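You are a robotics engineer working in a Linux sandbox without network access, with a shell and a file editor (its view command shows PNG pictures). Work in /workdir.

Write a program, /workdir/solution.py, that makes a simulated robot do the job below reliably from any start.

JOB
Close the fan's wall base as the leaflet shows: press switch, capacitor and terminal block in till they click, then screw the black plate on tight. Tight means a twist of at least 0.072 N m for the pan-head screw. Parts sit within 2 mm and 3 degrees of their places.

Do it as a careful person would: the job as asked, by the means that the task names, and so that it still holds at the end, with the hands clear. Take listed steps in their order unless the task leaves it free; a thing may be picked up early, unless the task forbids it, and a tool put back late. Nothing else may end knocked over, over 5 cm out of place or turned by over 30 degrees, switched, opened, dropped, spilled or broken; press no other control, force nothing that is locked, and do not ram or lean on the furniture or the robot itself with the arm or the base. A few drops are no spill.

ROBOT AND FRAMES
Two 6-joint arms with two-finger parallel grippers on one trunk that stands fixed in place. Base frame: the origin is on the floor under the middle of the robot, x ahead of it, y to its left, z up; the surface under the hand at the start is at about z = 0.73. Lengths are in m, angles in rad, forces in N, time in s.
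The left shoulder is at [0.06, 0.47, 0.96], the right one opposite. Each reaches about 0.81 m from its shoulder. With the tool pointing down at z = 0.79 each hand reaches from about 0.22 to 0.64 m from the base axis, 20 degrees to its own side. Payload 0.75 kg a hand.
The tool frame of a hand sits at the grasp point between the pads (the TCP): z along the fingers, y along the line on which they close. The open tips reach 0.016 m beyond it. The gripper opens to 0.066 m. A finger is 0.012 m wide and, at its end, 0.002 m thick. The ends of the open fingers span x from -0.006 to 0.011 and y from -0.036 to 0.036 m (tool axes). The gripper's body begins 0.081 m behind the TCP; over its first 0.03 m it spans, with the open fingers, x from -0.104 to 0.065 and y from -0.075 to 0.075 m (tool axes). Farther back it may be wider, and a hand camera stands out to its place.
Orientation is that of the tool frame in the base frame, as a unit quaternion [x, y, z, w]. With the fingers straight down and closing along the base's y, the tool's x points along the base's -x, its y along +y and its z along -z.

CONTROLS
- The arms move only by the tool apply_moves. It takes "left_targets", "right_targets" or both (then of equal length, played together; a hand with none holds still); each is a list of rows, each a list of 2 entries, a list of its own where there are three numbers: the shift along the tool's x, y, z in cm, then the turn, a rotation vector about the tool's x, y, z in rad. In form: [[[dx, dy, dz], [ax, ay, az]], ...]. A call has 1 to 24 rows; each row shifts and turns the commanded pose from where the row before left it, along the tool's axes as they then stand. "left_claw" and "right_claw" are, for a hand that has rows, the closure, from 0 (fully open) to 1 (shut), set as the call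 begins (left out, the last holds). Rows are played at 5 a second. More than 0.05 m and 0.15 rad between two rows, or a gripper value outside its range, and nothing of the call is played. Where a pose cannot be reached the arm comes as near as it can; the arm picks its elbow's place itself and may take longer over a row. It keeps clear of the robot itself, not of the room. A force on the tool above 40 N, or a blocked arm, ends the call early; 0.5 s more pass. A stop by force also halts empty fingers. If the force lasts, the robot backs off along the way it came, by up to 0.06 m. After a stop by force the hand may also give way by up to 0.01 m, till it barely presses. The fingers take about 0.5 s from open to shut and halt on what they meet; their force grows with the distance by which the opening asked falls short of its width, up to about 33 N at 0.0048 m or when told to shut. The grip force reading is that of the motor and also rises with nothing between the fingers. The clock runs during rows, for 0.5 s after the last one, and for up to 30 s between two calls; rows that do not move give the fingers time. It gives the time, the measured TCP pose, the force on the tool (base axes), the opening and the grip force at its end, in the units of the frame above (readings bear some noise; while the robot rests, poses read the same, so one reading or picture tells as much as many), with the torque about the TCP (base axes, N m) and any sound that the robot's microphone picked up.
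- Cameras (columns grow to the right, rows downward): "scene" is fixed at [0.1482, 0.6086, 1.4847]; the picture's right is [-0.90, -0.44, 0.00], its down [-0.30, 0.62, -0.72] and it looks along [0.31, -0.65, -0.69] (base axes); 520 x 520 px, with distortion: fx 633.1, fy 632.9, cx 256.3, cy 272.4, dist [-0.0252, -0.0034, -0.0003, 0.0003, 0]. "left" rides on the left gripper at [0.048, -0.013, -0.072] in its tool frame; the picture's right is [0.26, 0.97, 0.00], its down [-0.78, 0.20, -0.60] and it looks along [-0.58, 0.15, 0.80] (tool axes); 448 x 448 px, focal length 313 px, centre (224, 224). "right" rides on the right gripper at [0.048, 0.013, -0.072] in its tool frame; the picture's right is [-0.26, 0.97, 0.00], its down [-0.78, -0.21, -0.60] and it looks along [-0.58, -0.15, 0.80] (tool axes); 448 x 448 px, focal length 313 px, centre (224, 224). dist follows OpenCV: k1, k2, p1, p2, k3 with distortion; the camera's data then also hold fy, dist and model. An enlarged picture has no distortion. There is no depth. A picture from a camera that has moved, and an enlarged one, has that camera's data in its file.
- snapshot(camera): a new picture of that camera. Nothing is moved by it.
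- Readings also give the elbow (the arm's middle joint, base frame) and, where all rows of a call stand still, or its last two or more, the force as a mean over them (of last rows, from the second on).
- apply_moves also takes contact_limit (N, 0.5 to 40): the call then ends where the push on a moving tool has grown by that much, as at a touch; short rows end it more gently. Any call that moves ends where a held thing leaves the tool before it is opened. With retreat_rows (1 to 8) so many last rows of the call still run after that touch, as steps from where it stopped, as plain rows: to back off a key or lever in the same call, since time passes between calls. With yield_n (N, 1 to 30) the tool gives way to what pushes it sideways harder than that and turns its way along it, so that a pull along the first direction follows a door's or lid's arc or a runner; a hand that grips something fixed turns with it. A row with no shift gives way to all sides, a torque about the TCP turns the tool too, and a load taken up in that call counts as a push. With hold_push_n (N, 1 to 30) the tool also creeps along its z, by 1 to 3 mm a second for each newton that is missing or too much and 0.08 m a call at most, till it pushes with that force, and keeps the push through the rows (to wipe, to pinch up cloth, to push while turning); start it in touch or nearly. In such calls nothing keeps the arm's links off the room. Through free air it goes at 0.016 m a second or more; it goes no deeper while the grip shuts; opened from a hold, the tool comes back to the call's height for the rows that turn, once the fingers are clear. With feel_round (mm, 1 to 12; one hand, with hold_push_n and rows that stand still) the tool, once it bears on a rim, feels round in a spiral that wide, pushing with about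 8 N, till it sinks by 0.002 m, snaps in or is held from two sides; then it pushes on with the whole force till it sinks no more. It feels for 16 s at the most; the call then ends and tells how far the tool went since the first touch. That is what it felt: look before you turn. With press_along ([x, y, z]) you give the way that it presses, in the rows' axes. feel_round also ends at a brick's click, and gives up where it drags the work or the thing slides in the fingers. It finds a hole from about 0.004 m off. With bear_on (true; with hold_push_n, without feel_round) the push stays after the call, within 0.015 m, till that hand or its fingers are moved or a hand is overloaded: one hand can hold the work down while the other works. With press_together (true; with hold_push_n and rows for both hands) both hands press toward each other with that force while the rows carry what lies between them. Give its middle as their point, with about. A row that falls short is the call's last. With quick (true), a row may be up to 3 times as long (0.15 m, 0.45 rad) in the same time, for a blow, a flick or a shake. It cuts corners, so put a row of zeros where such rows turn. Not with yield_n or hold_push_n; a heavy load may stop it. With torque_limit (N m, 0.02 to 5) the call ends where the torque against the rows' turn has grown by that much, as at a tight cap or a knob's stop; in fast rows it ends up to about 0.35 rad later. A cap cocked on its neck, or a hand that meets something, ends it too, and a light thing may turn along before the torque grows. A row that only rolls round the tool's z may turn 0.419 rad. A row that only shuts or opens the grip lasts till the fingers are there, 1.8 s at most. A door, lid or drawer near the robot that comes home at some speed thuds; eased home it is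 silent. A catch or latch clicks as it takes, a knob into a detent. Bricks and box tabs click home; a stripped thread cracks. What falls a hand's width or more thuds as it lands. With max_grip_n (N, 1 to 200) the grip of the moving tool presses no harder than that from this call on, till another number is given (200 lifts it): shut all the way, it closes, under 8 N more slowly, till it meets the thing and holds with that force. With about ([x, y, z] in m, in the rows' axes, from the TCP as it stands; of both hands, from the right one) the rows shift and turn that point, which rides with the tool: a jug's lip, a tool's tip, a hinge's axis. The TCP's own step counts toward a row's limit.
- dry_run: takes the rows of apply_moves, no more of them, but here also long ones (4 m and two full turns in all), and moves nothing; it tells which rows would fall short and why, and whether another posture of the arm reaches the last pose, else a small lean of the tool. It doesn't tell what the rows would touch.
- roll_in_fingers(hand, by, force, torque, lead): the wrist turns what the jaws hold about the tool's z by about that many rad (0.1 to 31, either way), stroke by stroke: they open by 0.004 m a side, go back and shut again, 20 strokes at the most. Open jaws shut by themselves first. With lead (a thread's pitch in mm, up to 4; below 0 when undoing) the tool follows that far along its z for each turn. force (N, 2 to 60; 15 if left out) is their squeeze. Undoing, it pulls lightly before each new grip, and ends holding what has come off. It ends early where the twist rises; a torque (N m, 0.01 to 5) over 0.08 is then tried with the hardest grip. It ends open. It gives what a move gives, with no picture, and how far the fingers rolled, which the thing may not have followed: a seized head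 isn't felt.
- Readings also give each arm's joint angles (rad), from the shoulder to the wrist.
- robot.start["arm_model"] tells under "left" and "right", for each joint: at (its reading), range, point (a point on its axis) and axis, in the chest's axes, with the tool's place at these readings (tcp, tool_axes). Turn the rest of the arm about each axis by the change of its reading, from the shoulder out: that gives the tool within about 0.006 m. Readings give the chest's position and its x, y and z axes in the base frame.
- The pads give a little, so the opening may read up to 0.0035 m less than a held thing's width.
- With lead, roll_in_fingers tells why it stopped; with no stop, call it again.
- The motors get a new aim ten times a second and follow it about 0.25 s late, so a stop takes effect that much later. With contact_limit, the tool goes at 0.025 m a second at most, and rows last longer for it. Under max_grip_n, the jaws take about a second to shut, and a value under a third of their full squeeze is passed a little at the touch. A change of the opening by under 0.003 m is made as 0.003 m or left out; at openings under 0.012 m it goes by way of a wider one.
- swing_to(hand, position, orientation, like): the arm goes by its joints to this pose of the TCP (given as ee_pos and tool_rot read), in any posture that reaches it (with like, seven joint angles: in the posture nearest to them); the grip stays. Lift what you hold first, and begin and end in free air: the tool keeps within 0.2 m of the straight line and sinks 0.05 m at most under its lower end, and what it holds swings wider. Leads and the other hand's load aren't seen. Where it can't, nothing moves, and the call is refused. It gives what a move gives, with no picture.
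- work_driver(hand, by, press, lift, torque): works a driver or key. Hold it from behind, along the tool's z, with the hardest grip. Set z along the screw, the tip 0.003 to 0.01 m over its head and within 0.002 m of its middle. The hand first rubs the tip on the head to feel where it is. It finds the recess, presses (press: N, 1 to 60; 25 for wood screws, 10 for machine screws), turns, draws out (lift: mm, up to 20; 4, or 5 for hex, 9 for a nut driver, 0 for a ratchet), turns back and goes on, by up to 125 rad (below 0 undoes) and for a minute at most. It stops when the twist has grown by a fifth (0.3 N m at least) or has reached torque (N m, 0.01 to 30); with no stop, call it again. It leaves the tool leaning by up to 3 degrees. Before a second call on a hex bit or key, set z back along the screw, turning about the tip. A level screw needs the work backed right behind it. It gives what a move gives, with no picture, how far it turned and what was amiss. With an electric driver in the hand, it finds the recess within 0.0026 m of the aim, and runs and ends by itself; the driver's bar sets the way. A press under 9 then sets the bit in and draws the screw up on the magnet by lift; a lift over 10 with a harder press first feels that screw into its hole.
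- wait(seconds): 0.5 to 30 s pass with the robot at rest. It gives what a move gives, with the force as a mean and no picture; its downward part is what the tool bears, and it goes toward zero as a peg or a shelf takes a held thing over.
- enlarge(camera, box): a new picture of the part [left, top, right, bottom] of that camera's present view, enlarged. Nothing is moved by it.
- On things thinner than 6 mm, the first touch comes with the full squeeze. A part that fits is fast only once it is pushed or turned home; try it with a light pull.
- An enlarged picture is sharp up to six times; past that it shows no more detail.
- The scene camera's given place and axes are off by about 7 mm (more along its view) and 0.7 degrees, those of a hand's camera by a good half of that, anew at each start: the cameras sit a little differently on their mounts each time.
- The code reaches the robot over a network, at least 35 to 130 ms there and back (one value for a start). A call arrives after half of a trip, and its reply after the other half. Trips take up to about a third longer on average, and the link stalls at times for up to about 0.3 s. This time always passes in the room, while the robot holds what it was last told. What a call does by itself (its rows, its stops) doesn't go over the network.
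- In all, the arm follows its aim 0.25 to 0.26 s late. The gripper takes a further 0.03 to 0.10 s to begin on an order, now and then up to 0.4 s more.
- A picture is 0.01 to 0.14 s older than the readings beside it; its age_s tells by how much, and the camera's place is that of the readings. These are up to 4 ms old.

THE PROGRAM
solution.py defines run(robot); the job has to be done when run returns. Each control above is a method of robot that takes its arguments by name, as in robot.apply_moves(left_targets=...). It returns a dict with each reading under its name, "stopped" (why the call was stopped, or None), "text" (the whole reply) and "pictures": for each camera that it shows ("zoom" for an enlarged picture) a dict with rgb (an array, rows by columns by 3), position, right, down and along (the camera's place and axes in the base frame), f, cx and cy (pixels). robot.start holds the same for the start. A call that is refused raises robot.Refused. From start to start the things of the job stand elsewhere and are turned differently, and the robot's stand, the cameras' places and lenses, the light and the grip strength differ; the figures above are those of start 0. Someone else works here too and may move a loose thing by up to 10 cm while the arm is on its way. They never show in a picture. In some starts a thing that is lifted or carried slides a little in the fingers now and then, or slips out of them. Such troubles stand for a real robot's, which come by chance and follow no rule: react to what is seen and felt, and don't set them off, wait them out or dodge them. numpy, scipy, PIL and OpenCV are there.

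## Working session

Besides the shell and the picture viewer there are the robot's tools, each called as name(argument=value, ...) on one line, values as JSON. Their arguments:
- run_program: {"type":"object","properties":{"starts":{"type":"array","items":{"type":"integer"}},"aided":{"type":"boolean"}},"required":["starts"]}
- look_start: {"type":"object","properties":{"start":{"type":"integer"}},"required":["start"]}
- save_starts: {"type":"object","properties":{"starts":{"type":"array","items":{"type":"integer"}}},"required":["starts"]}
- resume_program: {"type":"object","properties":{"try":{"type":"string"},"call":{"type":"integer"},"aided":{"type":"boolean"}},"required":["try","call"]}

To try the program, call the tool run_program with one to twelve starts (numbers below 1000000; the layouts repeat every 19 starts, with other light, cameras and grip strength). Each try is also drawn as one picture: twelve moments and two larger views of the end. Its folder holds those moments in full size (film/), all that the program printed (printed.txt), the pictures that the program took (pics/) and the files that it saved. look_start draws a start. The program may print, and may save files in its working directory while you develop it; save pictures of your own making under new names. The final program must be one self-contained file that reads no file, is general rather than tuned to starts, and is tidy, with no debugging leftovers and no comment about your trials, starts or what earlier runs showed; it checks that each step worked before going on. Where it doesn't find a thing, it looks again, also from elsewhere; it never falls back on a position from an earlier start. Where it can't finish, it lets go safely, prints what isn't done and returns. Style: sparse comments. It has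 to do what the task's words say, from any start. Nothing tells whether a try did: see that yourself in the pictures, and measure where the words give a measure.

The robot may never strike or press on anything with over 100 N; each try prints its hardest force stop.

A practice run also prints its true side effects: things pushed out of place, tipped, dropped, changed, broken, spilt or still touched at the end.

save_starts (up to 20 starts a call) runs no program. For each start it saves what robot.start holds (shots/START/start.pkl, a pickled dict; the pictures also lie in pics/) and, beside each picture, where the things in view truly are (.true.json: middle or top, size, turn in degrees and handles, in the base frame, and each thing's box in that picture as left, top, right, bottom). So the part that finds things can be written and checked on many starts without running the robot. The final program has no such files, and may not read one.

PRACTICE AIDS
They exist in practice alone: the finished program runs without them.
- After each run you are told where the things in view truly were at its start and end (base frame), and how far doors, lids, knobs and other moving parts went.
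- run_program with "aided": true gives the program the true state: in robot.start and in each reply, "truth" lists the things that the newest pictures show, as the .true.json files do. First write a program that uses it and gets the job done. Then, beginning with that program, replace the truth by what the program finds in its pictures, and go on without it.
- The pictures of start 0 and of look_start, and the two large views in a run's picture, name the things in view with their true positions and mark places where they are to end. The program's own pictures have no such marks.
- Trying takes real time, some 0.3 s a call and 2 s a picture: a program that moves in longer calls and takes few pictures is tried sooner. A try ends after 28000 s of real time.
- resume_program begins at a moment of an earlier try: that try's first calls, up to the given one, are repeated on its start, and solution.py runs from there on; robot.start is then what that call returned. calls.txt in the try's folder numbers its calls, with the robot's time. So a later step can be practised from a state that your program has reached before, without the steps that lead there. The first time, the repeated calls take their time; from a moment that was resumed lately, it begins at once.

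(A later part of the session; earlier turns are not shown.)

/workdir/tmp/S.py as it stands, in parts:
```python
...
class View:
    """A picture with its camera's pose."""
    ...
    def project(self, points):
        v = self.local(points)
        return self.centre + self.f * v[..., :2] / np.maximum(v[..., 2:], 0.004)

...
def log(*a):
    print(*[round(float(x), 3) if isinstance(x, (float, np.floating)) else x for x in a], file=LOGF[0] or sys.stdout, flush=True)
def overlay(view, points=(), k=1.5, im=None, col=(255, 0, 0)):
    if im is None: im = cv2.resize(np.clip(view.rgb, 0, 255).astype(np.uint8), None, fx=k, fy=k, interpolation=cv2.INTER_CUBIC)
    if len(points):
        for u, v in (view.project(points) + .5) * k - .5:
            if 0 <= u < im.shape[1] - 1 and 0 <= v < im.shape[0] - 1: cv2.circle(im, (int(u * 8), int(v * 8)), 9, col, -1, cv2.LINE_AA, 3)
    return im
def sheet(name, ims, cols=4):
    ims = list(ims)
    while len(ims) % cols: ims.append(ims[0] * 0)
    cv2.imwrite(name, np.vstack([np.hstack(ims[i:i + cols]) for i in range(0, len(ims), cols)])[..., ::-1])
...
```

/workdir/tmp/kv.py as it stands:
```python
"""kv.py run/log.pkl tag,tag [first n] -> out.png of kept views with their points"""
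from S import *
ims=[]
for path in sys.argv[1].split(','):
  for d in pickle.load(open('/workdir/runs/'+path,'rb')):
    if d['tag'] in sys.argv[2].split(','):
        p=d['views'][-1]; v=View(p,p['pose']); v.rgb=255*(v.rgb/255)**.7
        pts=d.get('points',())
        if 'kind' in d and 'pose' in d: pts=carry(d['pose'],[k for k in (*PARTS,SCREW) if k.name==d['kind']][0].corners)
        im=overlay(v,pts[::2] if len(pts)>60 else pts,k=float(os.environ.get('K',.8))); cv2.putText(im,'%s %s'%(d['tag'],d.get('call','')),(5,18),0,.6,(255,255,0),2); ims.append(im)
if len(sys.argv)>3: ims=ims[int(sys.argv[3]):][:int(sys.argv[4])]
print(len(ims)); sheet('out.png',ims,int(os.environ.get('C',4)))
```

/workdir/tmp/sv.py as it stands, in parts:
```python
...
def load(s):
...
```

```bash
cd /workdir; F() { grep -av "^register\|^blobs\|^head\|^settle\|^notice\|^lens\|^white\|^   at\|^   grip\|^plate ho\|^plate low\|^hold \|^grounded\|^bring"; }; awk '/=== STEP 7/{p=1} p' runs/054_start1/out.txt | F | cut -c1-170 | head -90
```

```text
=== STEP 7 fastening screw 1 call 526 time 911.0
locate screw [564.05 181.1  733.25] [ 0.13 -0.95  0.29] share 0.72 likeness 1.22 sure inf <screw 5mm tilt 78>
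plan screw direct -1.00 chosen 0.48 here 0.98 last 1.00 lean 37 [0.48 0.3  0.74 1.36 0.   0.  ]
pregrasp [-0.05  0.51  0.47] share 0.80
grip 8.0 of 9.0 [-0.92 -0.6   0.82]
locate screw [480.1  298.31 742.31] [-0.05 -0.98  0.21] share 0.82 likeness 1.25 sure inf <screw 4mm tilt 78>
plan screw direct 0.96 chosen 0.96 here 1.00 last 1.00 lean 38 None
pregrasp [-0.19 -1.59  0.42] share 0.79
grip 7.8 of 9.0 [ 0.82 -0.37  0.02]
hole left [-5. -5.  0.] [-0.13 -0.06 -0.99] score 0.29 share 0.00
hole right [-1.1  -0.79  0.13] [ 0.72  0.26 -0.64] score 0.29 share 1.00
hole right [-1.07 -1.32  0.15] [ 0.43  0.75 -0.5 ] score 0.52 share 0.79
hole right [-0.69 -0.58  0.06] [-0.15  0.85 -0.5 ] score 0.54 share 0.75
side [-1.48  1.99  6.3 ] believed [ 0.53 -0.46 11.37] [ 0.   -0.2   0.98] share 0.63
hole left [ 0.62 -0.12  0.  ] [-0.13 -0.21 -0.97] score 0.29 share 0.00
hole right [-0.75 -0.92  0.02] [ 0.66  0.56 -0.49] score 0.45 share 0.79
hole right [-0.   -0.38 -0.  ] [ 0.13  0.76 -0.64] score 0.25 share 0.92
hole right [-0.34 -0.61  0.21] [-0.43  0.75 -0.5 ] score 0.53 share 0.67
hole right [-1.22 -0.66 -0.21] [ 0.86 -0.   -0.51] score 0.44 share 0.71
TROUBLE fastening screw 1 : a hole in the plate cannot be seen call 610 
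plate seat [-1.47 -1.11  1.73 -5.19  8.16 -7.16] share 0.85 heights 0.8 2.6
plate spot [ 0.4   0.04  0.74  0.01  0.03 -0.06] score 0.69 share 0.84
plate [397.74  38.8  733.29  -6.53  -2.17 -63.85] share 0.67
plate pregrasp [ 0.69 -1.61  0.29 -5.27  0.95 -6.08] 0.941
plate lean [-0.32 -1.76  1.7  -3.39  3.39 -2.8 ]
plate lean [ 0.25 -0.67  1.66  0.67  3.23 -1.34]
plate seat [ -0.85  -0.09   1.88 -11.35   1.39  -9.18] share 0.74 heights 0.5 3.3
TROUBLE fastening screw 1 : the plate does not lie inside the rim call 713 
plate seat [-1.22 -0.5   2.2  -7.42 10.43 -8.52] share 0.82 heights 0.9 3.3
plate spot [ 0.4   0.04  0.74 -0.    0.03 -0.07] score 0.70 share 0.86
plate [398.51  40.02 734.03   6.49  -9.38 -65.06] share 0.60
plate pregrasp [  1.58  -0.48  -1.86 -12.86   5.93   3.84] 1.0
plate lean [ 0.34 -1.09  1.7  -3.54  2.61 -5.56]
plate lean [ 0.53 -0.46  1.46  0.12  0.72 -4.3 ]
plate seat [ 0.24 -0.15  0.72 -0.65 -1.32 -3.2 ] share 0.84 heights 0.6 0.8
locate screw [479.78 299.64 747.37] [-0.02  0.    1.  ] share 0.81 likeness 1.13 sure inf <screw 4mm tilt 0>
plan screw direct 1.00 chosen 1.00 here 1.00 last 1.00 lean 1 None
pregrasp [ 0.24  0.22 -0.  ] share 0.76
grip 7.8 of 9.0 [-1.61  0.41 -0.06]
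hole left [1.5  0.2  0.39] [ 0.1  -0.34 -0.93] score 0.43 share 0.77
hole right [ 0.3  -0.03  0.05] [ 0.77 -0.01 -0.64] score 0.26 share 0.88
side [-1.82  1.39 11.39] believed [-0.33  1.21 11.18] [-0.04 -0.03  1.  ] share 0.46
   dip 1.2 [ 0.08 -0.26 -2.64]
   dip 3.5 [-0.01  0.02 -2.18]
   dip 6.5 [-0.38  0.6  -2.79]
   dip 6.5 [-0.88  0.82 -2.66]
in [ 1.24 -0.66 -3.95] [ 1.01 -0.9  -3.87] [-0.08 -0.07  0.99] share 0.12
hole left [0.63 0.22 0.08] [ 0.07 -0.32 -0.95] score 0.37 share 0.72
hole right [-0.65  0.36 -0.04] [ 0.77  0.01 -0.64] score 0.30 share 0.96
side [ 0.53  0.16 10.76] believed [-0.58  0.44 10.71] [-0.11 -0.02  0.99] share 0.45
   dip 1.2 [-0.29  0.12 -3.03]
   dip 3.5 [ 0.36 -0.56 -0.95]
   dip 6.5 [ 0.36 -0.56 -3.95]
   dip 6.5 [-0.04 -0.32 -0.89]
in [-0.05  0.57 -5.66] [ 0.04  0.32 -5.61] [-0.11 -0.03  0.99] share 0.11
hole left [-0.15  0.36  0.17] [ 0.08 -0.31 -0.95] score 0.37 share 0.87
hole right [-1.09  0.38  0.21] [ 0.76  0.   -0.65] score 0.35 share 1.00
side [ 0.26  0.06 13.38] believed [-0.69  0.38 13.74] [-0.15  0.    0.99] share 0.47
hole left [0.3  0.45 0.04] [-0.04 -0.31 -0.95] score 0.38 share 0.71
hole right [-0.78  0.18 -0.04] [ 0.87 -0.   -0.5 ] score 0.38 share 0.75
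hole right [-0.67  0.01  0.03] [ 0.67  0.56 -0.5 ] score 0.48 share 0.75
hole right [-0.49 -0.22 -0.15] [ 0.86 -0.   -0.5 ] score 0.42 share 0.71
hole right [-0.68  0.    0.07] [ 0.66  0.56 -0.5 ] score 0.48 share 0.79
TROUBLE fastening screw 1 : a hole in the plate cannot be seen call 865 
plate seat [-0.17 -0.03  0.77  1.24  2.61  4.71] share 0.94 heights 0.6 1.0
locate screw [482.16 291.64 741.08] [ 0.38 -0.84  0.39] share 0.55 likeness 1.34 sure inf <screw 5mm tilt 78>
plan screw direct 0.96 chosen 0.96 here 1.00 last 1.00 lean 33 None
pregrasp [-0.1  -0.79 -0.04] share 0.65
grip 7.8 of 9.0 [ 0.3  -0.04  0.22]
hole left [ 1.27  0.47 -0.08] [-0.16 -0.28 -0.95] score 0.34 share 0.51
hole right [-0.12 -0.33  0.07] [ 0.82  0.3  -0.49] score 0.50 share 0.88
hole right [0.05 0.15 0.16] [ 0.44  0.75 -0.5 ] score 0.48 share 0.71
hole right [0.49 0.11 0.01] [-0.14  0.76 -0.64] score 0.41 share 0.75
side [-1.39 -1.43  9.99] believed [ 1.59 -0.55 11.42] [ 0.12 -0.03  0.99] share 0.68
   dip 1.2 [-0.29 -0.32 -3.22]
   dip 3.5 [-0.91  0.07 -1.96]
   dip 6.5 [-0.88  0.34 -4.06]
   dip 6.5 [-1.2   1.11 -2.52]
in [ 1.64 -1.36 -3.46] [ 1.24 -1.2  -4.02] [0.06 0.07 1.  ] share 0.38
TROUBLE fastening screw 1 : a screw's head cannot be seen call 971 
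plate seat [ -0.68  -0.68   1.55  -7.36   3.05 -14.18] share 0.81 heights 0.6 2.5
locate screw [361.68 138.04 792.57] [-0.42  0.17  0.89] share 0.72 likeness 1.02 sure inf <screw 2mm tilt 38>
plan screw direct 0.99 chosen 0.99 here 1.00 last 1.00 lean 12 None
pregrasp [ 0.59  1.04 -0.16] share 0.49
grip 0.0 of 9.0 [-0.23 -0.57  2.26]
TROUBLE fastening screw 1 : the fingers did not close on the screw call 1022 
plate seat [-1.59 -1.06  2.06 -2.51 19.71 -9.81] share 0.86 heights 0.6 3.2
plate spot [ 0.4   0.04  0.74  0.01  0.05 -0.07] score 0.70 share 0.82
plate [400.39  39.28 731.49 -14.93 -32.27 -74.97] share 0.71
plate pregrasp [ -1.76  -0.57   1.16   5.38  13.88 -12.27] 0.789
```

```bash
cd /workdir; for s in 2 9; do echo "## $s"; awk '/=== STEP 7/{p=1} p' runs/054_start$s/out.txt | grep -a "^side\|^   dip\|^in \|TROUBLE\|STEP\|^plan\|^grip\|^pinch\|^floor\|^hole" | cut -c1-130 | awk '/^hole/{h=h" "substr($2,1,1)$(NF-2)"/"$NF; next} /^   dip/{$1="";$2="";d=d $0; next} {if(h){print "  holes" h; h=""} if(d){print "  dip" d; d=""} print}'; done
```

```text
## 2
=== STEP 7 fastening screw 1 call 600 time 1114.7
plan screw direct 0.95 chosen 0.95 here 1.00 last 1.00 lean 29 None
grip 7.8 of 9.0 [ 0.64 -0.19 -0.32]
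  holes l0.28/0.00 r0.49/0.92 r0.51/0.92
side [-2.5  -2.09 10.49] believed [-0.58 -1.13 11.68] [-0.04 -0.04  1.  ] share 0.61
  dip  [-0.12 -0.25 -2.4 ]  [-0.21 -0.02 -2.77]  [ 0.33 -0.37 -1.89]  [-0.04 -0.29 0.09]
in [-0.19 -1.02 -6.27] [ 0.04  0.29 -6.59] [0.01 0.13 0.99] share 0.35
floor left 1.488 head over it 4.633 1.673 2.85
=== STEP 8 fastening screw 2 call 826 time 1547.7
plan screw direct 0.96 chosen 0.96 here 1.00 last 1.00 lean 38 None
grip 7.8 of 9.0 [ 0.72 -0.87  1.03]
  holes l0.26/0.00 r0.55/0.75 r0.52/0.88
side [-4.46  0.89 13.21] believed [-0.71  0.93 11.75] [-0.02 -0.02  1.  ] share 0.67
  dip  [-0.14 0.14 -2.91]  [-0.35 -0.39 -2.92]  [ 0.49 0.34 -2.72]  [ 0.28 0.67 -0.46]
in [-0.91 -1.4  -6.89] [-0.28 -0.67 -6.04] [0.01 0.05 1.  ] share 0.77
floor left 1.389 head over it 4.395 -2.624 0.176
TROUBLE fastening screw 2 : matmul: Input operand 1 has a mismatch in its core dimension 0, with gufunc signature (n?,k),(k,m?)->(
floor left 1.326 head over it -0.011 -2.604 0.196
TROUBLE fastening screw 2 : matmul: Input operand 1 has a mismatch in its core dimension 0, with gufunc signature (n?,k),(k,m?)->(
floor left 1.253 head over it 0.213 -2.611 0.189
TROUBLE fastening screw 2 : matmul: Input operand 1 has a mismatch in its core dimension 0, with gufunc signature (n?,k),(k,m?)->(
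floor left 1.348 head over it 0.097 -2.6 0.2
=== STEP 9 fastening screw 3 call 1288 time 2308.9
plan screw direct 0.96 chosen 0.96 here 1.00 last 0.99 lean 38 None
grip 7.8 of 9.0 [-0.16 -0.38  0.76]
  holes l0.27/0.00 r0.46/0.92 r0.49/0.92
side [0.45 0.49 9.76] believed [ 0.19  0.56 10.6 ] [-0.01 -0.01  1.  ] share 0.58
  dip  [-0.34 0.18 -2.46]  [-0.18 0.35 -2.04]  [ 0.06 -0.5 -2.33]  [-0.61 -1.1 0.56]
in [ 0.4   0.55 -7.56] [ 0.61  1.1  -7.06] [-0.    0.04  1.  ] share 0.69
floor right 1.633 head over it 4.341 -2.85 -1.293
TROUBLE fastening screw 3 : matmul: Input operand 1 has a mismatch in its core dimension 0, with gufunc signature (n?,k),(k,m?)->(
floor right 1.471 head over it 1.391 -2.85 -1.3
TROUBLE fastening screw 3 : matmul: Input operand 1 has a mismatch in its core dimension 0, with gufunc signature (n?,k),(k,m?)->(
floor right 1.499 head over it 0.727 -2.85 -1.305
TROUBLE fastening screw 3 : matmul: Input operand 1 has a mismatch in its core dimension 0, with gufunc signature (n?,k),(k,m?)->(
floor right 1.42 head over it 0.314 -2.85 -1.307
=== STEP 10 fastening screw 4 call 1756 time 3090.0
TROUBLE fastening screw 4 : the screw is nowhere to be seen call 1954 
plan screw direct -1.00 chosen 0.48 here 1.00 last 0.99 lean 40 [0.5  0.3  0.74 1.75 0.   0.  ]
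grip 7.4 of 9.0 [-0.04 -0.41  1.11]
TROUBLE fastening screw 4 : a move was stopped: stopped in row 4 (left hand): the held thing left the tool; the commanded pose is 
plan screw direct -1.00 chosen 0.48 here 1.00 last 0.99 lean 40 [0.5  0.3  0.74 1.75 0.   0.  ]
grip 7.4 of 9.0 [-0.07 -0.06  1.29]
TROUBLE fastening screw 4 : a move was stopped: stopped in row 4 (left hand): the held thing left the tool; the commanded pose is 
TROUBLE fastening screw 4 : the screw is nowhere to be seen call 2977 
TROUBLE fastening screw 4 : the screw is nowhere to be seen call 3303 
plan screw direct -1.00 chosen 0.48 here 1.00 last 0.99 lean 40 [0.5  0.3  0.74 1.75 0.   0.  ]
grip 0.0 of 9.0 [-1.79 -4.06  1.76]
TROUBLE fastening screw 4 : the fingers did not close on the screw call 3630 
plan screw direct -1.00 chosen 0.48 here 1.00 last 0.99 lean 32 [0.5  0.3  0.74 1.75 0.   0.  ]
grip 7.4 of 9.0 [-0.28  0.06  0.7 ]
TROUBLE fastening screw 4 : a move was stopped: stopped in row 6 (left hand): the held thing left the tool; the commanded pose is 
TROUBLE fastening screw 4 : the housing is nowhere to be seen call 3731 
## 9
=== STEP 7 fastening screw 1 call 694 time 1208.5
plan screw direct -1.00 chosen 0.48 here 1.00 last 1.00 lean 37 [0.5  0.36 0.74 1.36 0.   0.  ]
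grip 7.7 of 9.0 [ 1.44 -0.38  1.03]
plan screw direct 0.96 chosen 0.96 here 1.00 last 1.00 lean 38 None
grip 7.4 of 9.0 [ 0.75 -1.07  0.51]
  holes l0.32/0.00 r0.46/0.88 r0.52/0.92
side [-6.63  4.42  8.87] believed [-0.64  1.4  10.57] [-0.03 -0.25  0.97] share 0.66
  holes l0.31/0.00 r0.44/0.92 r0.35/0.88 r0.55/0.71 r0.47/0.79
side [ 0.31  1.02 12.14] believed [ 0.39  0.61 12.33] [-0.   -0.04  1.  ] share 0.73
  dip  [ 0.12 -0.1 -2.42]  [ 0.5 0.19 -2.9 ]  [-0.78 0.69 -4.26]  [-1.22 0.94 -2.4 ]
in [ 1.57 -0.64 -4.6 ] [ 1.56 -1.29 -4.16] [-0.03 -0.08  1.  ] share 0.37
TROUBLE fastening screw 1 : a screw's head cannot be seen call 796 
plan screw direct 0.99 chosen 0.99 here 1.00 last 1.00 lean 16 None
grip 0.0 of 9.0 [ 0.25 -0.17  1.31]
TROUBLE fastening screw 1 : the fingers did not close on the screw call 899 
TROUBLE fastening screw 1 : a place is beyond the right arm's reach call 1044 
plan screw direct -1.00 chosen 0.48 here 1.00 last 1.00 lean 20 [0.5  0.34 0.75 2.09 0.   0.  ]
grip 7.7 of 9.0 [-3.29  0.14  0.63]
plan screw direct 0.96 chosen 0.96 here 1.00 last 1.00 lean 38 None
grip 7.7 of 9.0 [-0.98  0.65 -0.34]
  holes l0.28/0.00 r0.56/0.42 r0.53/0.46 r0.58/0.42 r0.62/0.17
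TROUBLE fastening screw 1 : a hole in the plate cannot be seen call 1202 
plan screw direct 0.96 chosen 0.96 here 1.00 last 1.00 lean 38 None
grip 7.7 of 9.0 [ 0.1  -0.08  0.26]
  holes l0.27/0.79 r0.29/0.62 r0.46/0.58 r0.34/0.54 r0.29/0.62
TROUBLE fastening screw 1 : a hole in the plate cannot be seen call 1350 
plan screw direct 0.94 chosen 0.94 here 1.00 last 1.00 lean 23 None
grip 7.7 of 9.0 [-0.05  0.18  0.86]
  holes l0.57/1.00 r0.29/1.00
side [-2.62 -2.87  8.18] believed [0.04 1.28 9.69] [-0.05  0.14  0.99] share 0.65
  holes l0.55/1.00 r0.30/1.00
side [-0.51  0.22 12.29] believed [-0.52 -0.55 12.42] [-0.03 -0.04  1.  ] share 0.66
  dip  [ 0.24 0.1 -3.02]  [ 0.23 0.47 -2.99]  [ 0.09 -0.33 -2.83]  [-0.78 0.46 -1.56]
in [ 0.16 -0.29 -6.88] [ 0.24 -0.2  -6.69] [ 0.01 -0.09  1.  ] share 0.51
floor left 0.978 head over it 5.022 1.605 2.85
TROUBLE fastening screw 1 : matmul: Input operand 1 has a mismatch in its core dimension 0, with gufunc signature (n?,k),(k,m?)->(
floor left 0.896 head over it 4.178 1.618 2.85
TROUBLE fastening screw 1 : matmul: Input operand 1 has a mismatch in its core dimension 0, with gufunc signature (n?,k),(k,m?)->(
floor left 0.819 head over it 1.328 1.621 2.85
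TROUBLE fastening screw 1 : matmul: Input operand 1 has a mismatch in its core dimension 0, with gufunc signature (n?,k),(k,m?)->(
```

```bash
cd /workdir; awk '/=== STEP 10/{p=1} p' runs/054_start2/out.txt | grep -av "^register\|^notice.*nothing\|^notice.*share 0.[0-5]" | cut -c1-170 | head -70; grep -a "=== DONE 2\|=== DONE 6" runs/054_start2/out.txt
```

```text
=== STEP 10 fastening screw 4 call 1756 time 3090.0
TROUBLE fastening screw 4 : the screw is nowhere to be seen call 1954 
head [ 0.05  0.15 -3.2 ] share 0.47
head [-2.3   2.05 -0.66] share 0.42
head [ 1.2   2.14 -0.07] share 0.43
notice screw [488.23 127.98 796.35] share 0.65 shown 1.00 likeness 0.44 <screw 13mm tilt 0>
notice screw [484.6  130.82 795.35] share 1.00 shown 1.00 likeness 1.10 <screw 12mm tilt 0>
locate screw [476.32 125.88 797.39] [-0.06 -0.07 -1.  ] share 0.61 likeness 1.05 sure inf <screw 13mm tilt 0>
grounded 5.256 -3.215
plan screw direct -1.00 chosen 0.48 here 1.00 last 0.99 lean 40 [0.5  0.3  0.74 1.75 0.   0.  ]
pregrasp [-0.55 -0.28 -0.26] share 0.52
settle 3 off 1.0
grip 7.4 of 9.0 [-0.04 -0.41  1.11]
  [2297 apply_moves t=3758] stopped in row 4 (left hand): the held thing left the tool; the commanded pose is now the measured one
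TROUBLE fastening screw 4 : a move was stopped: stopped in row 4 (left hand): the held thing left the tool; the commanded pose is now the measured one call 2298 
head [ 0.01 -0.02 -3.14] share 0.47
head [-2.77  1.76 -0.28] share 0.43
head [2.75 3.27 3.35] share 0.18
notice screw [484.11 132.77 795.35] share 1.00 shown 1.00 likeness 1.15 <screw 12mm tilt 0>
locate screw [475.13 128.43 797.75] [-0.04 -0.07 -1.  ] share 0.67 likeness 0.92 sure inf <screw 13mm tilt 0>
grounded 4.854 -2.846
plan screw direct -1.00 chosen 0.48 here 1.00 last 0.99 lean 40 [0.5  0.3  0.74 1.75 0.   0.  ]
pregrasp [-0.48 -0.43 -0.26] share 0.57
settle 1 off 0.7
grip 7.4 of 9.0 [-0.07 -0.06  1.29]
  [2642 apply_moves t=4197] stopped in row 4 (left hand): the held thing left the tool; the commanded pose is now the measured one
TROUBLE fastening screw 4 : a move was stopped: stopped in row 4 (left hand): the held thing left the tool; the commanded pose is now the measured one call 2643 
head [-0.01  0.01 -3.31] share 0.47
head [-2.62  2.01 -0.13] share 0.42
head [1.1  2.27 0.09] share 0.43
notice screw [388.33 -61.84 795.35] share 0.61 shown 1.00 likeness 0.48 <screw 8mm tilt 0>
notice screw [479.66 139.63 796.35] share 0.95 shown 1.00 likeness 0.88 <screw 12mm tilt 0>
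TROUBLE fastening screw 4 : the screw is nowhere to be seen call 2977 
head [-0.24  0.11 -2.91] share 0.47
head [-3.22  1.96 -0.4 ] share 0.43
head [0.89 2.01 0.12] share 0.45
notice screw [480.27 138.36 795.35] share 0.98 shown 1.00 likeness 0.91 <screw 11mm tilt 0>
TROUBLE fastening screw 4 : the screw is nowhere to be seen call 3303 
head [ 0.06  0.05 -3.34] share 0.47
head [-2.66  2.28 -0.54] share 0.42
head [0.87 2.12 0.34] share 0.43
notice screw [484.7  133.19 795.35] share 1.00 shown 1.00 likeness 1.25 <screw 12mm tilt 0>
locate screw [474.9  128.52 798.24] [-0.04 -0.03 -1.  ] share 0.58 likeness 0.94 sure inf <screw 13mm tilt 0>
grounded 2.741 -3.96
plan screw direct -1.00 chosen 0.48 here 1.00 last 0.99 lean 40 [0.5  0.3  0.74 1.75 0.   0.  ]
pregrasp [-0.4   0.47 -0.8 ] share 0.76
settle 1 off 0.3
grip 0.0 of 9.0 [-1.79 -4.06  1.76]
TROUBLE fastening screw 4 : the fingers did not close on the screw call 3630 
head [ 0.06  0.1  -3.29] share 0.47
head [-2.79  2.06 -0.49] share 0.43
head [ 0.56  1.17 -3.82] share 0.17
locate screw [475.19 127.58 797.55] [ 0.13  0.06 -0.99] share 0.58 likeness 1.17 sure inf <screw 12mm tilt 0>
grounded 8.142 -3.618
plan screw direct -1.00 chosen 0.48 here 1.00 last 0.99 lean 32 [0.5  0.3  0.74 1.75 0.   0.  ]
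pregrasp [-0.95  0.14  0.14] share 0.41
settle 1 off 0.3
grip 7.4 of 9.0 [-0.28  0.06  0.7 ]
  [3696 apply_moves t=5576] stopped in row 6 (left hand): the held thing left the tool; the commanded pose is now the measured one
TROUBLE fastening screw 4 : a move was stopped: stopped in row 6 (left hand): the held thing left the tool; the commanded pose is now the measured one call 3697 
TROUBLE fastening screw 4 : the housing is nowhere to be seen call 3731 
=== FAILED 10 fastening screw 4 cpu 375 plate [416, 38, 803] y-93 t8; block [424, 99, 771] y86 t8; capacitor [420, 45, 780] y-94 t8; block [417, -9, 777] y-94 t8; screw [
twists {(-43, 92): np.float64(0.16714285714285715), (43, 92): np.float64(0.10571428571428572), (-22, -98): np.float64(0.09642857142857139)}
end 3736 5653.9
=== DONE 2 finding the parts cpu 87 plate [321, -211, 749] y-7 t4; block [529, 239, 756] y17 t90; capacitor [493, 303, 751] y-93 t0; block [471, 386, 747] y-72 t90; screw [429, 392, 742] y-56 t78; screw [458, 280, 742] y63 t78; screw [482, 263, 742] y-105 t78; screw [320, 84, 733] y92 t78; housing [420, 27, 769] y-93 t0
=== DONE 6 laying the plate on cpu 5 plate [420, 39, 796] y-93 t0; block [423, 100, 763] y87 t0; capacitor [420, 46, 773] y-93 t3; block [417, -9, 771] y-94 t0; screw [429, 392, 742] y-56 t78; screw [458, 281, 742] y63 t78; screw [482, 263, 742] y-105 t78; screw [320, 84, 733] y93 t78; housing [420, 28, 769] y-93 t0
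```

```bash
cd /workdir/tmp; K=.5 C=7 python kv.py 054_start2/log.pkl close,pregrasp 0 28
```

```text
16
```

View /workdir/tmp/out.png

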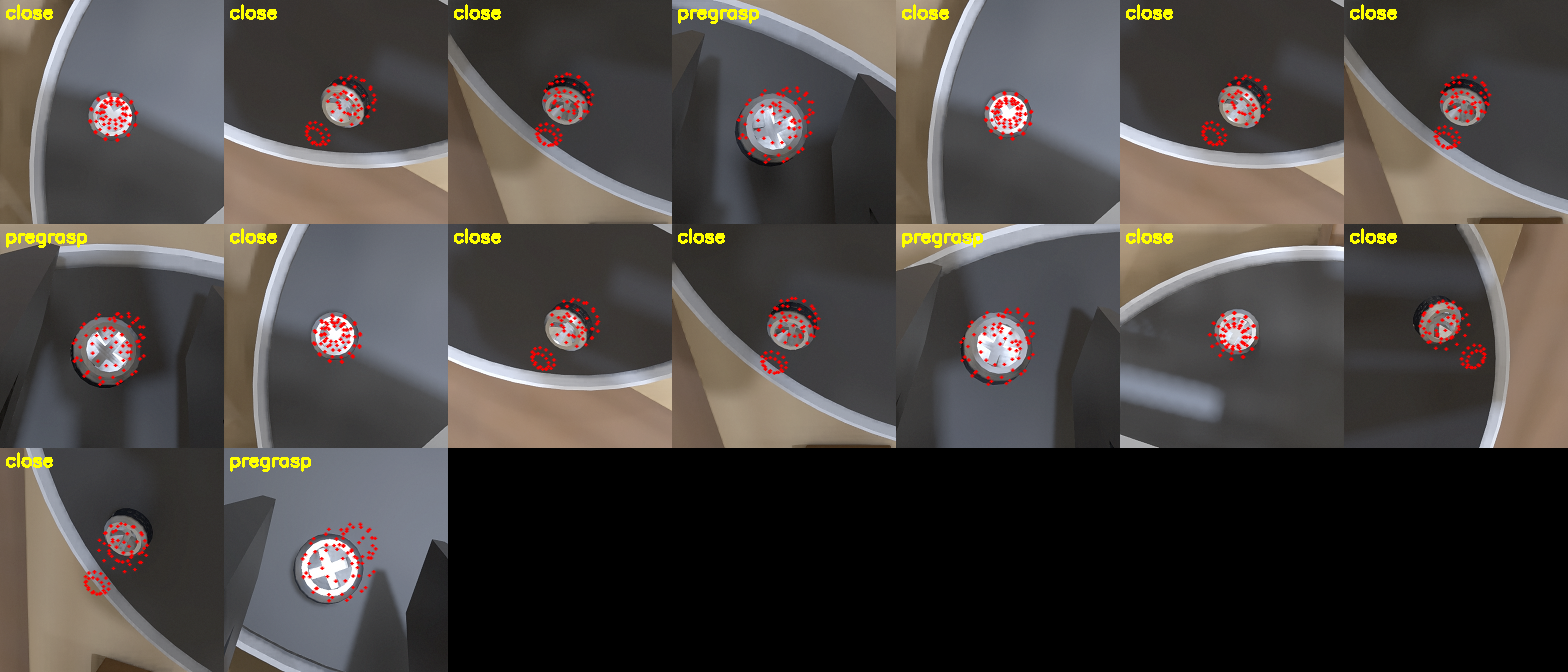

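```bash
cd /workdir; grep -a "=== DONE 9" runs/054_start2/out.txt | cut -c30-; awk '/=== STEP 2/{p=1} /=== STEP 3/{p=0} p' runs/054_start2/out.txt | grep -a "^register\|^notice screw" | cut -c1-120 | head -50;  awk '/=== STEP 10/{p=1} p' runs/054_start2/out.txt | grep -a "^register" | head -30 | cut -c10- | tr '\n' ';'
```

```text
cpu 9 plate [421, 37, 796] y-94 t0; block [424, 97, 763] y86 t0; capacitor [421, 43, 773] y-94 t2; block [418, -11, 771] y-94 t0; screw [429, 392, 742] y-56 t78; screw [469, 126, 787] y76 t0; screw [383, 131, 787] y79 t0; screw [393, -60, 787] y130 t0; housing [420, 26, 769] y-93 t0
register left 1 unsure 3.6 share 0.94 odd 1.5
notice screw [494.6  264.16 744.35] share 0.42 shown 1.00 likeness 1.53 <screw 8mm tilt 78>
notice screw [460.54 278.14 744.35] share 0.78 shown 1.00 likeness 1.53 <screw 7mm tilt 78>
register left 1 unsure 1.3 share 0.69 odd 1.4
notice screw [494.35 264.13 744.35] share 0.89 shown 1.00 likeness 1.53 <screw 9mm tilt 78>
register left 1 unsure 1.3 share 0.00 odd 0.0
notice screw [683.57 -39.22 753.35] share 0.38 shown 1.00 likeness 0.05 <nothing>
notice screw [670.72 161.34 753.35] share 0.42 shown 1.00 likeness 0.01 <nothing>
notice screw [658.56 143.57 749.35] share 0.31 shown 1.00 likeness 1.00 <nothing>
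notice screw [755.79 -97.6  753.35] share 0.61 shown 1.00 likeness 0.11 <nothing>
notice screw [513.44  84.27 751.35] share 0.33 shown 1.00 likeness 0.34 <nothing>
register left 1 unsure 1.2 share 0.00 odd 0.0
notice screw [673.2  275.26 753.35] share 0.43 shown 1.00 likeness 0.18 <nothing>
notice screw [716.23 116.1  753.35] share 0.32 shown 1.00 likeness 0.15 <nothing>
notice screw [659.89 147.89 753.35] share 0.35 shown 1.00 likeness 0.02 <nothing>
notice screw [672.13 169.9  753.35] share 0.46 shown 0.33 likeness 0.00 <nothing>
notice screw [775.94  67.04 735.35] share 0.41 shown 1.00 likeness 0.03 <nothing>
notice screw [510.88 231.12 744.35] share 0.49 shown 1.00 likeness 0.49 <nothing>
register left 1 unsure 1.3 share 0.00 odd 0.0
notice screw [322.65  84.39 735.35] share 0.70 shown 1.00 likeness 1.38 <screw 7mm tilt 78>
notice screw [ 276.38 -193.96  735.35] share 0.72 shown 0.33 likeness 0.00 <nothing>
notice screw [ 318.32 -150.12  735.35] share 0.55 shown 1.00 likeness 0.43 <nothing>
register left 1 unsure 1.2 share 1.00 odd 1.2
left 1 unsure 5.2 share 0.97 odd 1.0;left 1 unsure 1.3 share 0.72 odd 1.4;left 1 unsure 1.2 share 0.00 odd 0.0;left 1 unsure 1.1 share 0.00 odd 0.0;left 1 unsure 1.2 share 0.00 odd 0.0;left 1 unsure 1.1 share 1.00 odd 0.8;left 1 unsure 1.0 share 0.47 odd 0.4;left 1 unsure 1.0 share 0.52 odd 0.7;left 1 unsure 1.0 share 1.00 odd 1.3;left 1 unsure 0.9 share 1.00 odd 0.5;left 1 unsure 1.1 share 0.66 odd 1.6;left 1 unsure 1.1 share 0.69 odd 0.7;left 1 unsure 0.9 share 0.00 odd 0.0;left 1 unsure 0.9 share 0.00 odd 0.0;left 1 unsure 0.9 share 1.00 odd 0.2;left 1 unsure 1.1 share 0.72 odd 0.8;left 1 unsure 0.9 share 0.00 odd 0.0;left 1 unsure 0.9 share 1.00 odd 1.2;left 1 unsure 1.0 share 0.96 odd 0.5;left 1 unsure 0.9 share 0.74 odd 0.1;left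 1 unsure 0.9 share 0.92 odd 1.3;left 1 unsure 1.0 share 0.93 odd 1.2;left 1 unsure 0.8 share 1.00 odd 0.9;left 1 unsure 0.9 share 0.72 odd 0.1;left 1 unsure 1.1 share 1.00 odd 0.9;left 1 unsure 1.1 share 1.00 odd 1.5;left 1 unsure 0.9 share 0.00 odd 0.0;left 1 unsure 0.9 share 1.00 odd 0.8;left 1 unsure 0.9 share 0.99 odd 1.8;left 1 unsure 0.9 share 0.93 odd 1.5;
```

```bash
cd /workdir/tmp; cat > t62.py <<'EOF'
from S import *
ims=[]
for path in ('054_start2/log02.pkl','054_start2/log.pkl'):
  for d in pickle.load(open('/workdir/runs/'+path,'rb')):
    if d['tag']=='survey' and len(ims)<20:
        p=d['views'][0]; v=View(p,p['pose']); v.rgb=255*(v.rgb/255)**.7
        uv=v.project(np.array([.429,.392,.742]))
        if not (0<uv.min() and uv.max()<448): continue
        im=overlay(v,k=.8); cv2.circle(im,tuple((uv*.8).astype(int)),16,(255,0,0),1); ims.append(im)
print(len(ims)); sheet('out.png',ims[:10],5)
EOF
python t62.py
```

```text
20
```

View /workdir/tmp/out.png

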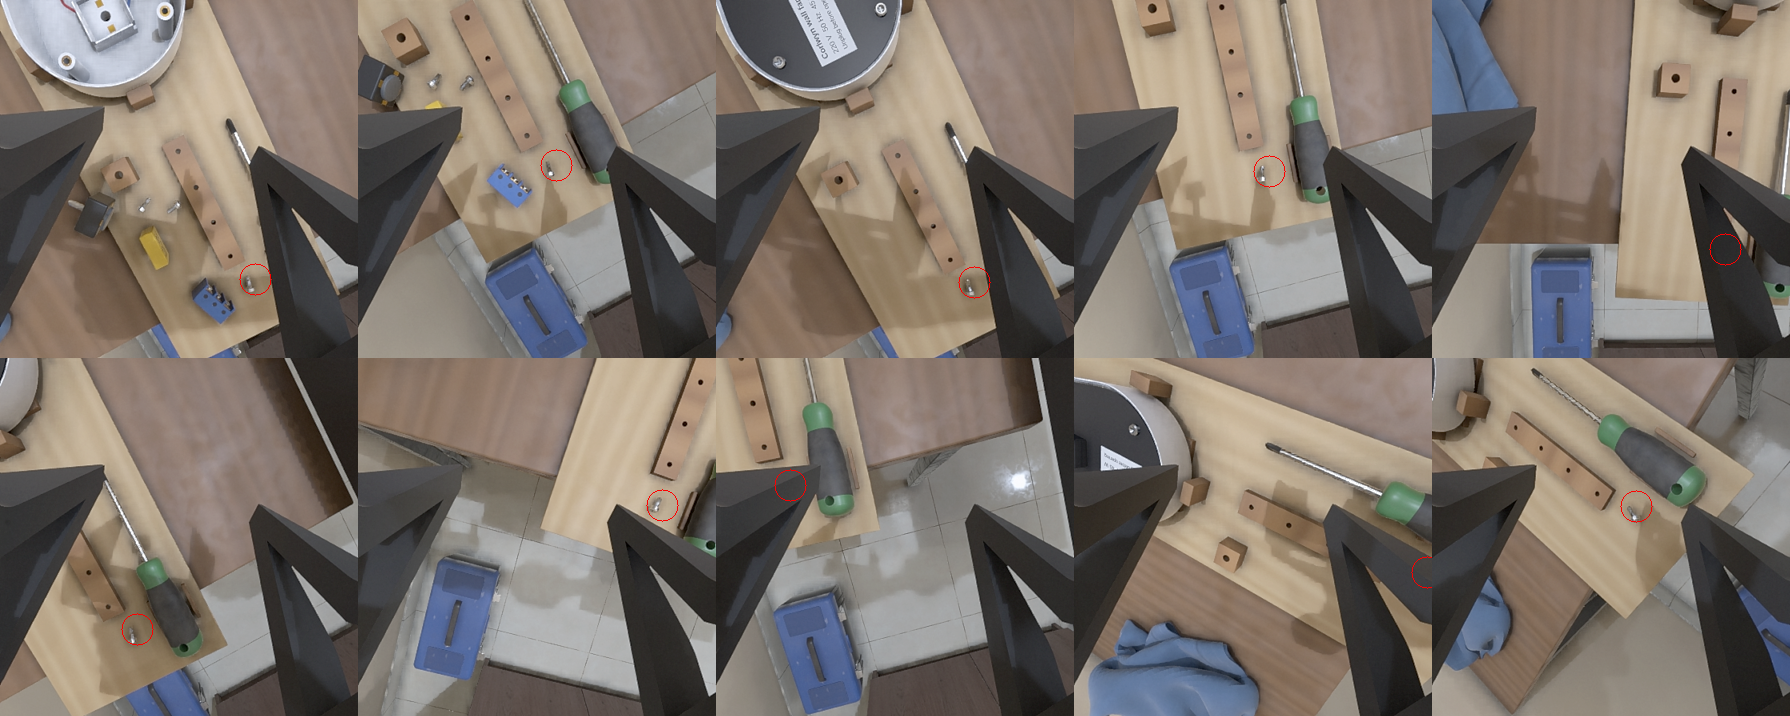

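```bash
cd /workdir; grep -a "^plate seat\|^plate lean" runs/054_start2/out.txt | cut -c1-120; grep -ac "^plate seat" runs/*/out.txt | grep -v ":0"; grep -a "^plate seat" runs/0[0-4]*/out.txt runs/05[01]*/out.txt | cut -c1-150; cd tmp; K=.62 C=6 python kv.py 054_start2/log06.pkl,054_start0/log.pkl seat 0 18
```

```text
plate lean [-0.08  1.14  2.86  7.35  0.8  -0.38]
plate lean [ 0.14  1.12  2.75  3.92 -0.55  1.33]
plate lean [ 0.33  1.29  2.66  4.59 -1.58  2.53]
plate seat [ -0.63   0.04   1.66 -10.09  -1.64 -12.05] share 0.74 heights 0.4 2.9
plate lean [-0.57  0.84  2.29  2.23  0.17 -1.77]
plate lean [-1.1   0.13  2.27  0.33  5.09  1.97]
plate lean [-0.26  0.74  2.14  4.29  0.8   0.37]
plate seat [ -0.56  -0.38   1.63 -10.12  -0.48 -12.04] share 0.74 heights 0.4 2.9
plate lean [ 0.72  0.68  3.24  3.84 -2.91  3.63]
plate lean [ 0.49  0.3   1.6   3.07 -4.63  3.36]
plate seat [ 0.28  0.1   0.88 -1.39  2.26 -0.42] share 0.89 heights 0.6 1.1
runs/036_start0/out.txt:1
runs/036_start11/out.txt:1
runs/036_start12/out.txt:1
runs/036_start4/out.txt:1
runs/054_start0/out.txt:13
runs/054_start1/out.txt:8
runs/054_start2/out.txt:3
runs/054_start9/out.txt:8
runs/036_start0/out.txt:plate seat [-1.91  1.52  4.07 32.08 28.23 -5.05] share 0.50 heights -0.4 8.7 [{'name': 'black hanger plate', 'centre': [0.424,
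runs/036_start11/out.txt:plate seat [ 0.41  0.34  0.84 -1.83  0.93  0.  ] share 0.86 heights 0.6 1.1 [{'name': 'black hanger plate', 'centre': [0.412,
runs/036_start12/out.txt:plate seat [ 0.03 -0.32  0.73 -0.31  3.31 -3.85] share 0.86 heights 0.5 0.9 [{'name': 'black hanger plate', 'centre': [0.422,
runs/036_start4/out.txt:plate seat [-0.19 -0.33  0.74 -1.32 -0.52  2.69] share 0.84 heights 0.6 0.9 [{'name': 'black hanger plate', 'centre': [0.409, 
18
```

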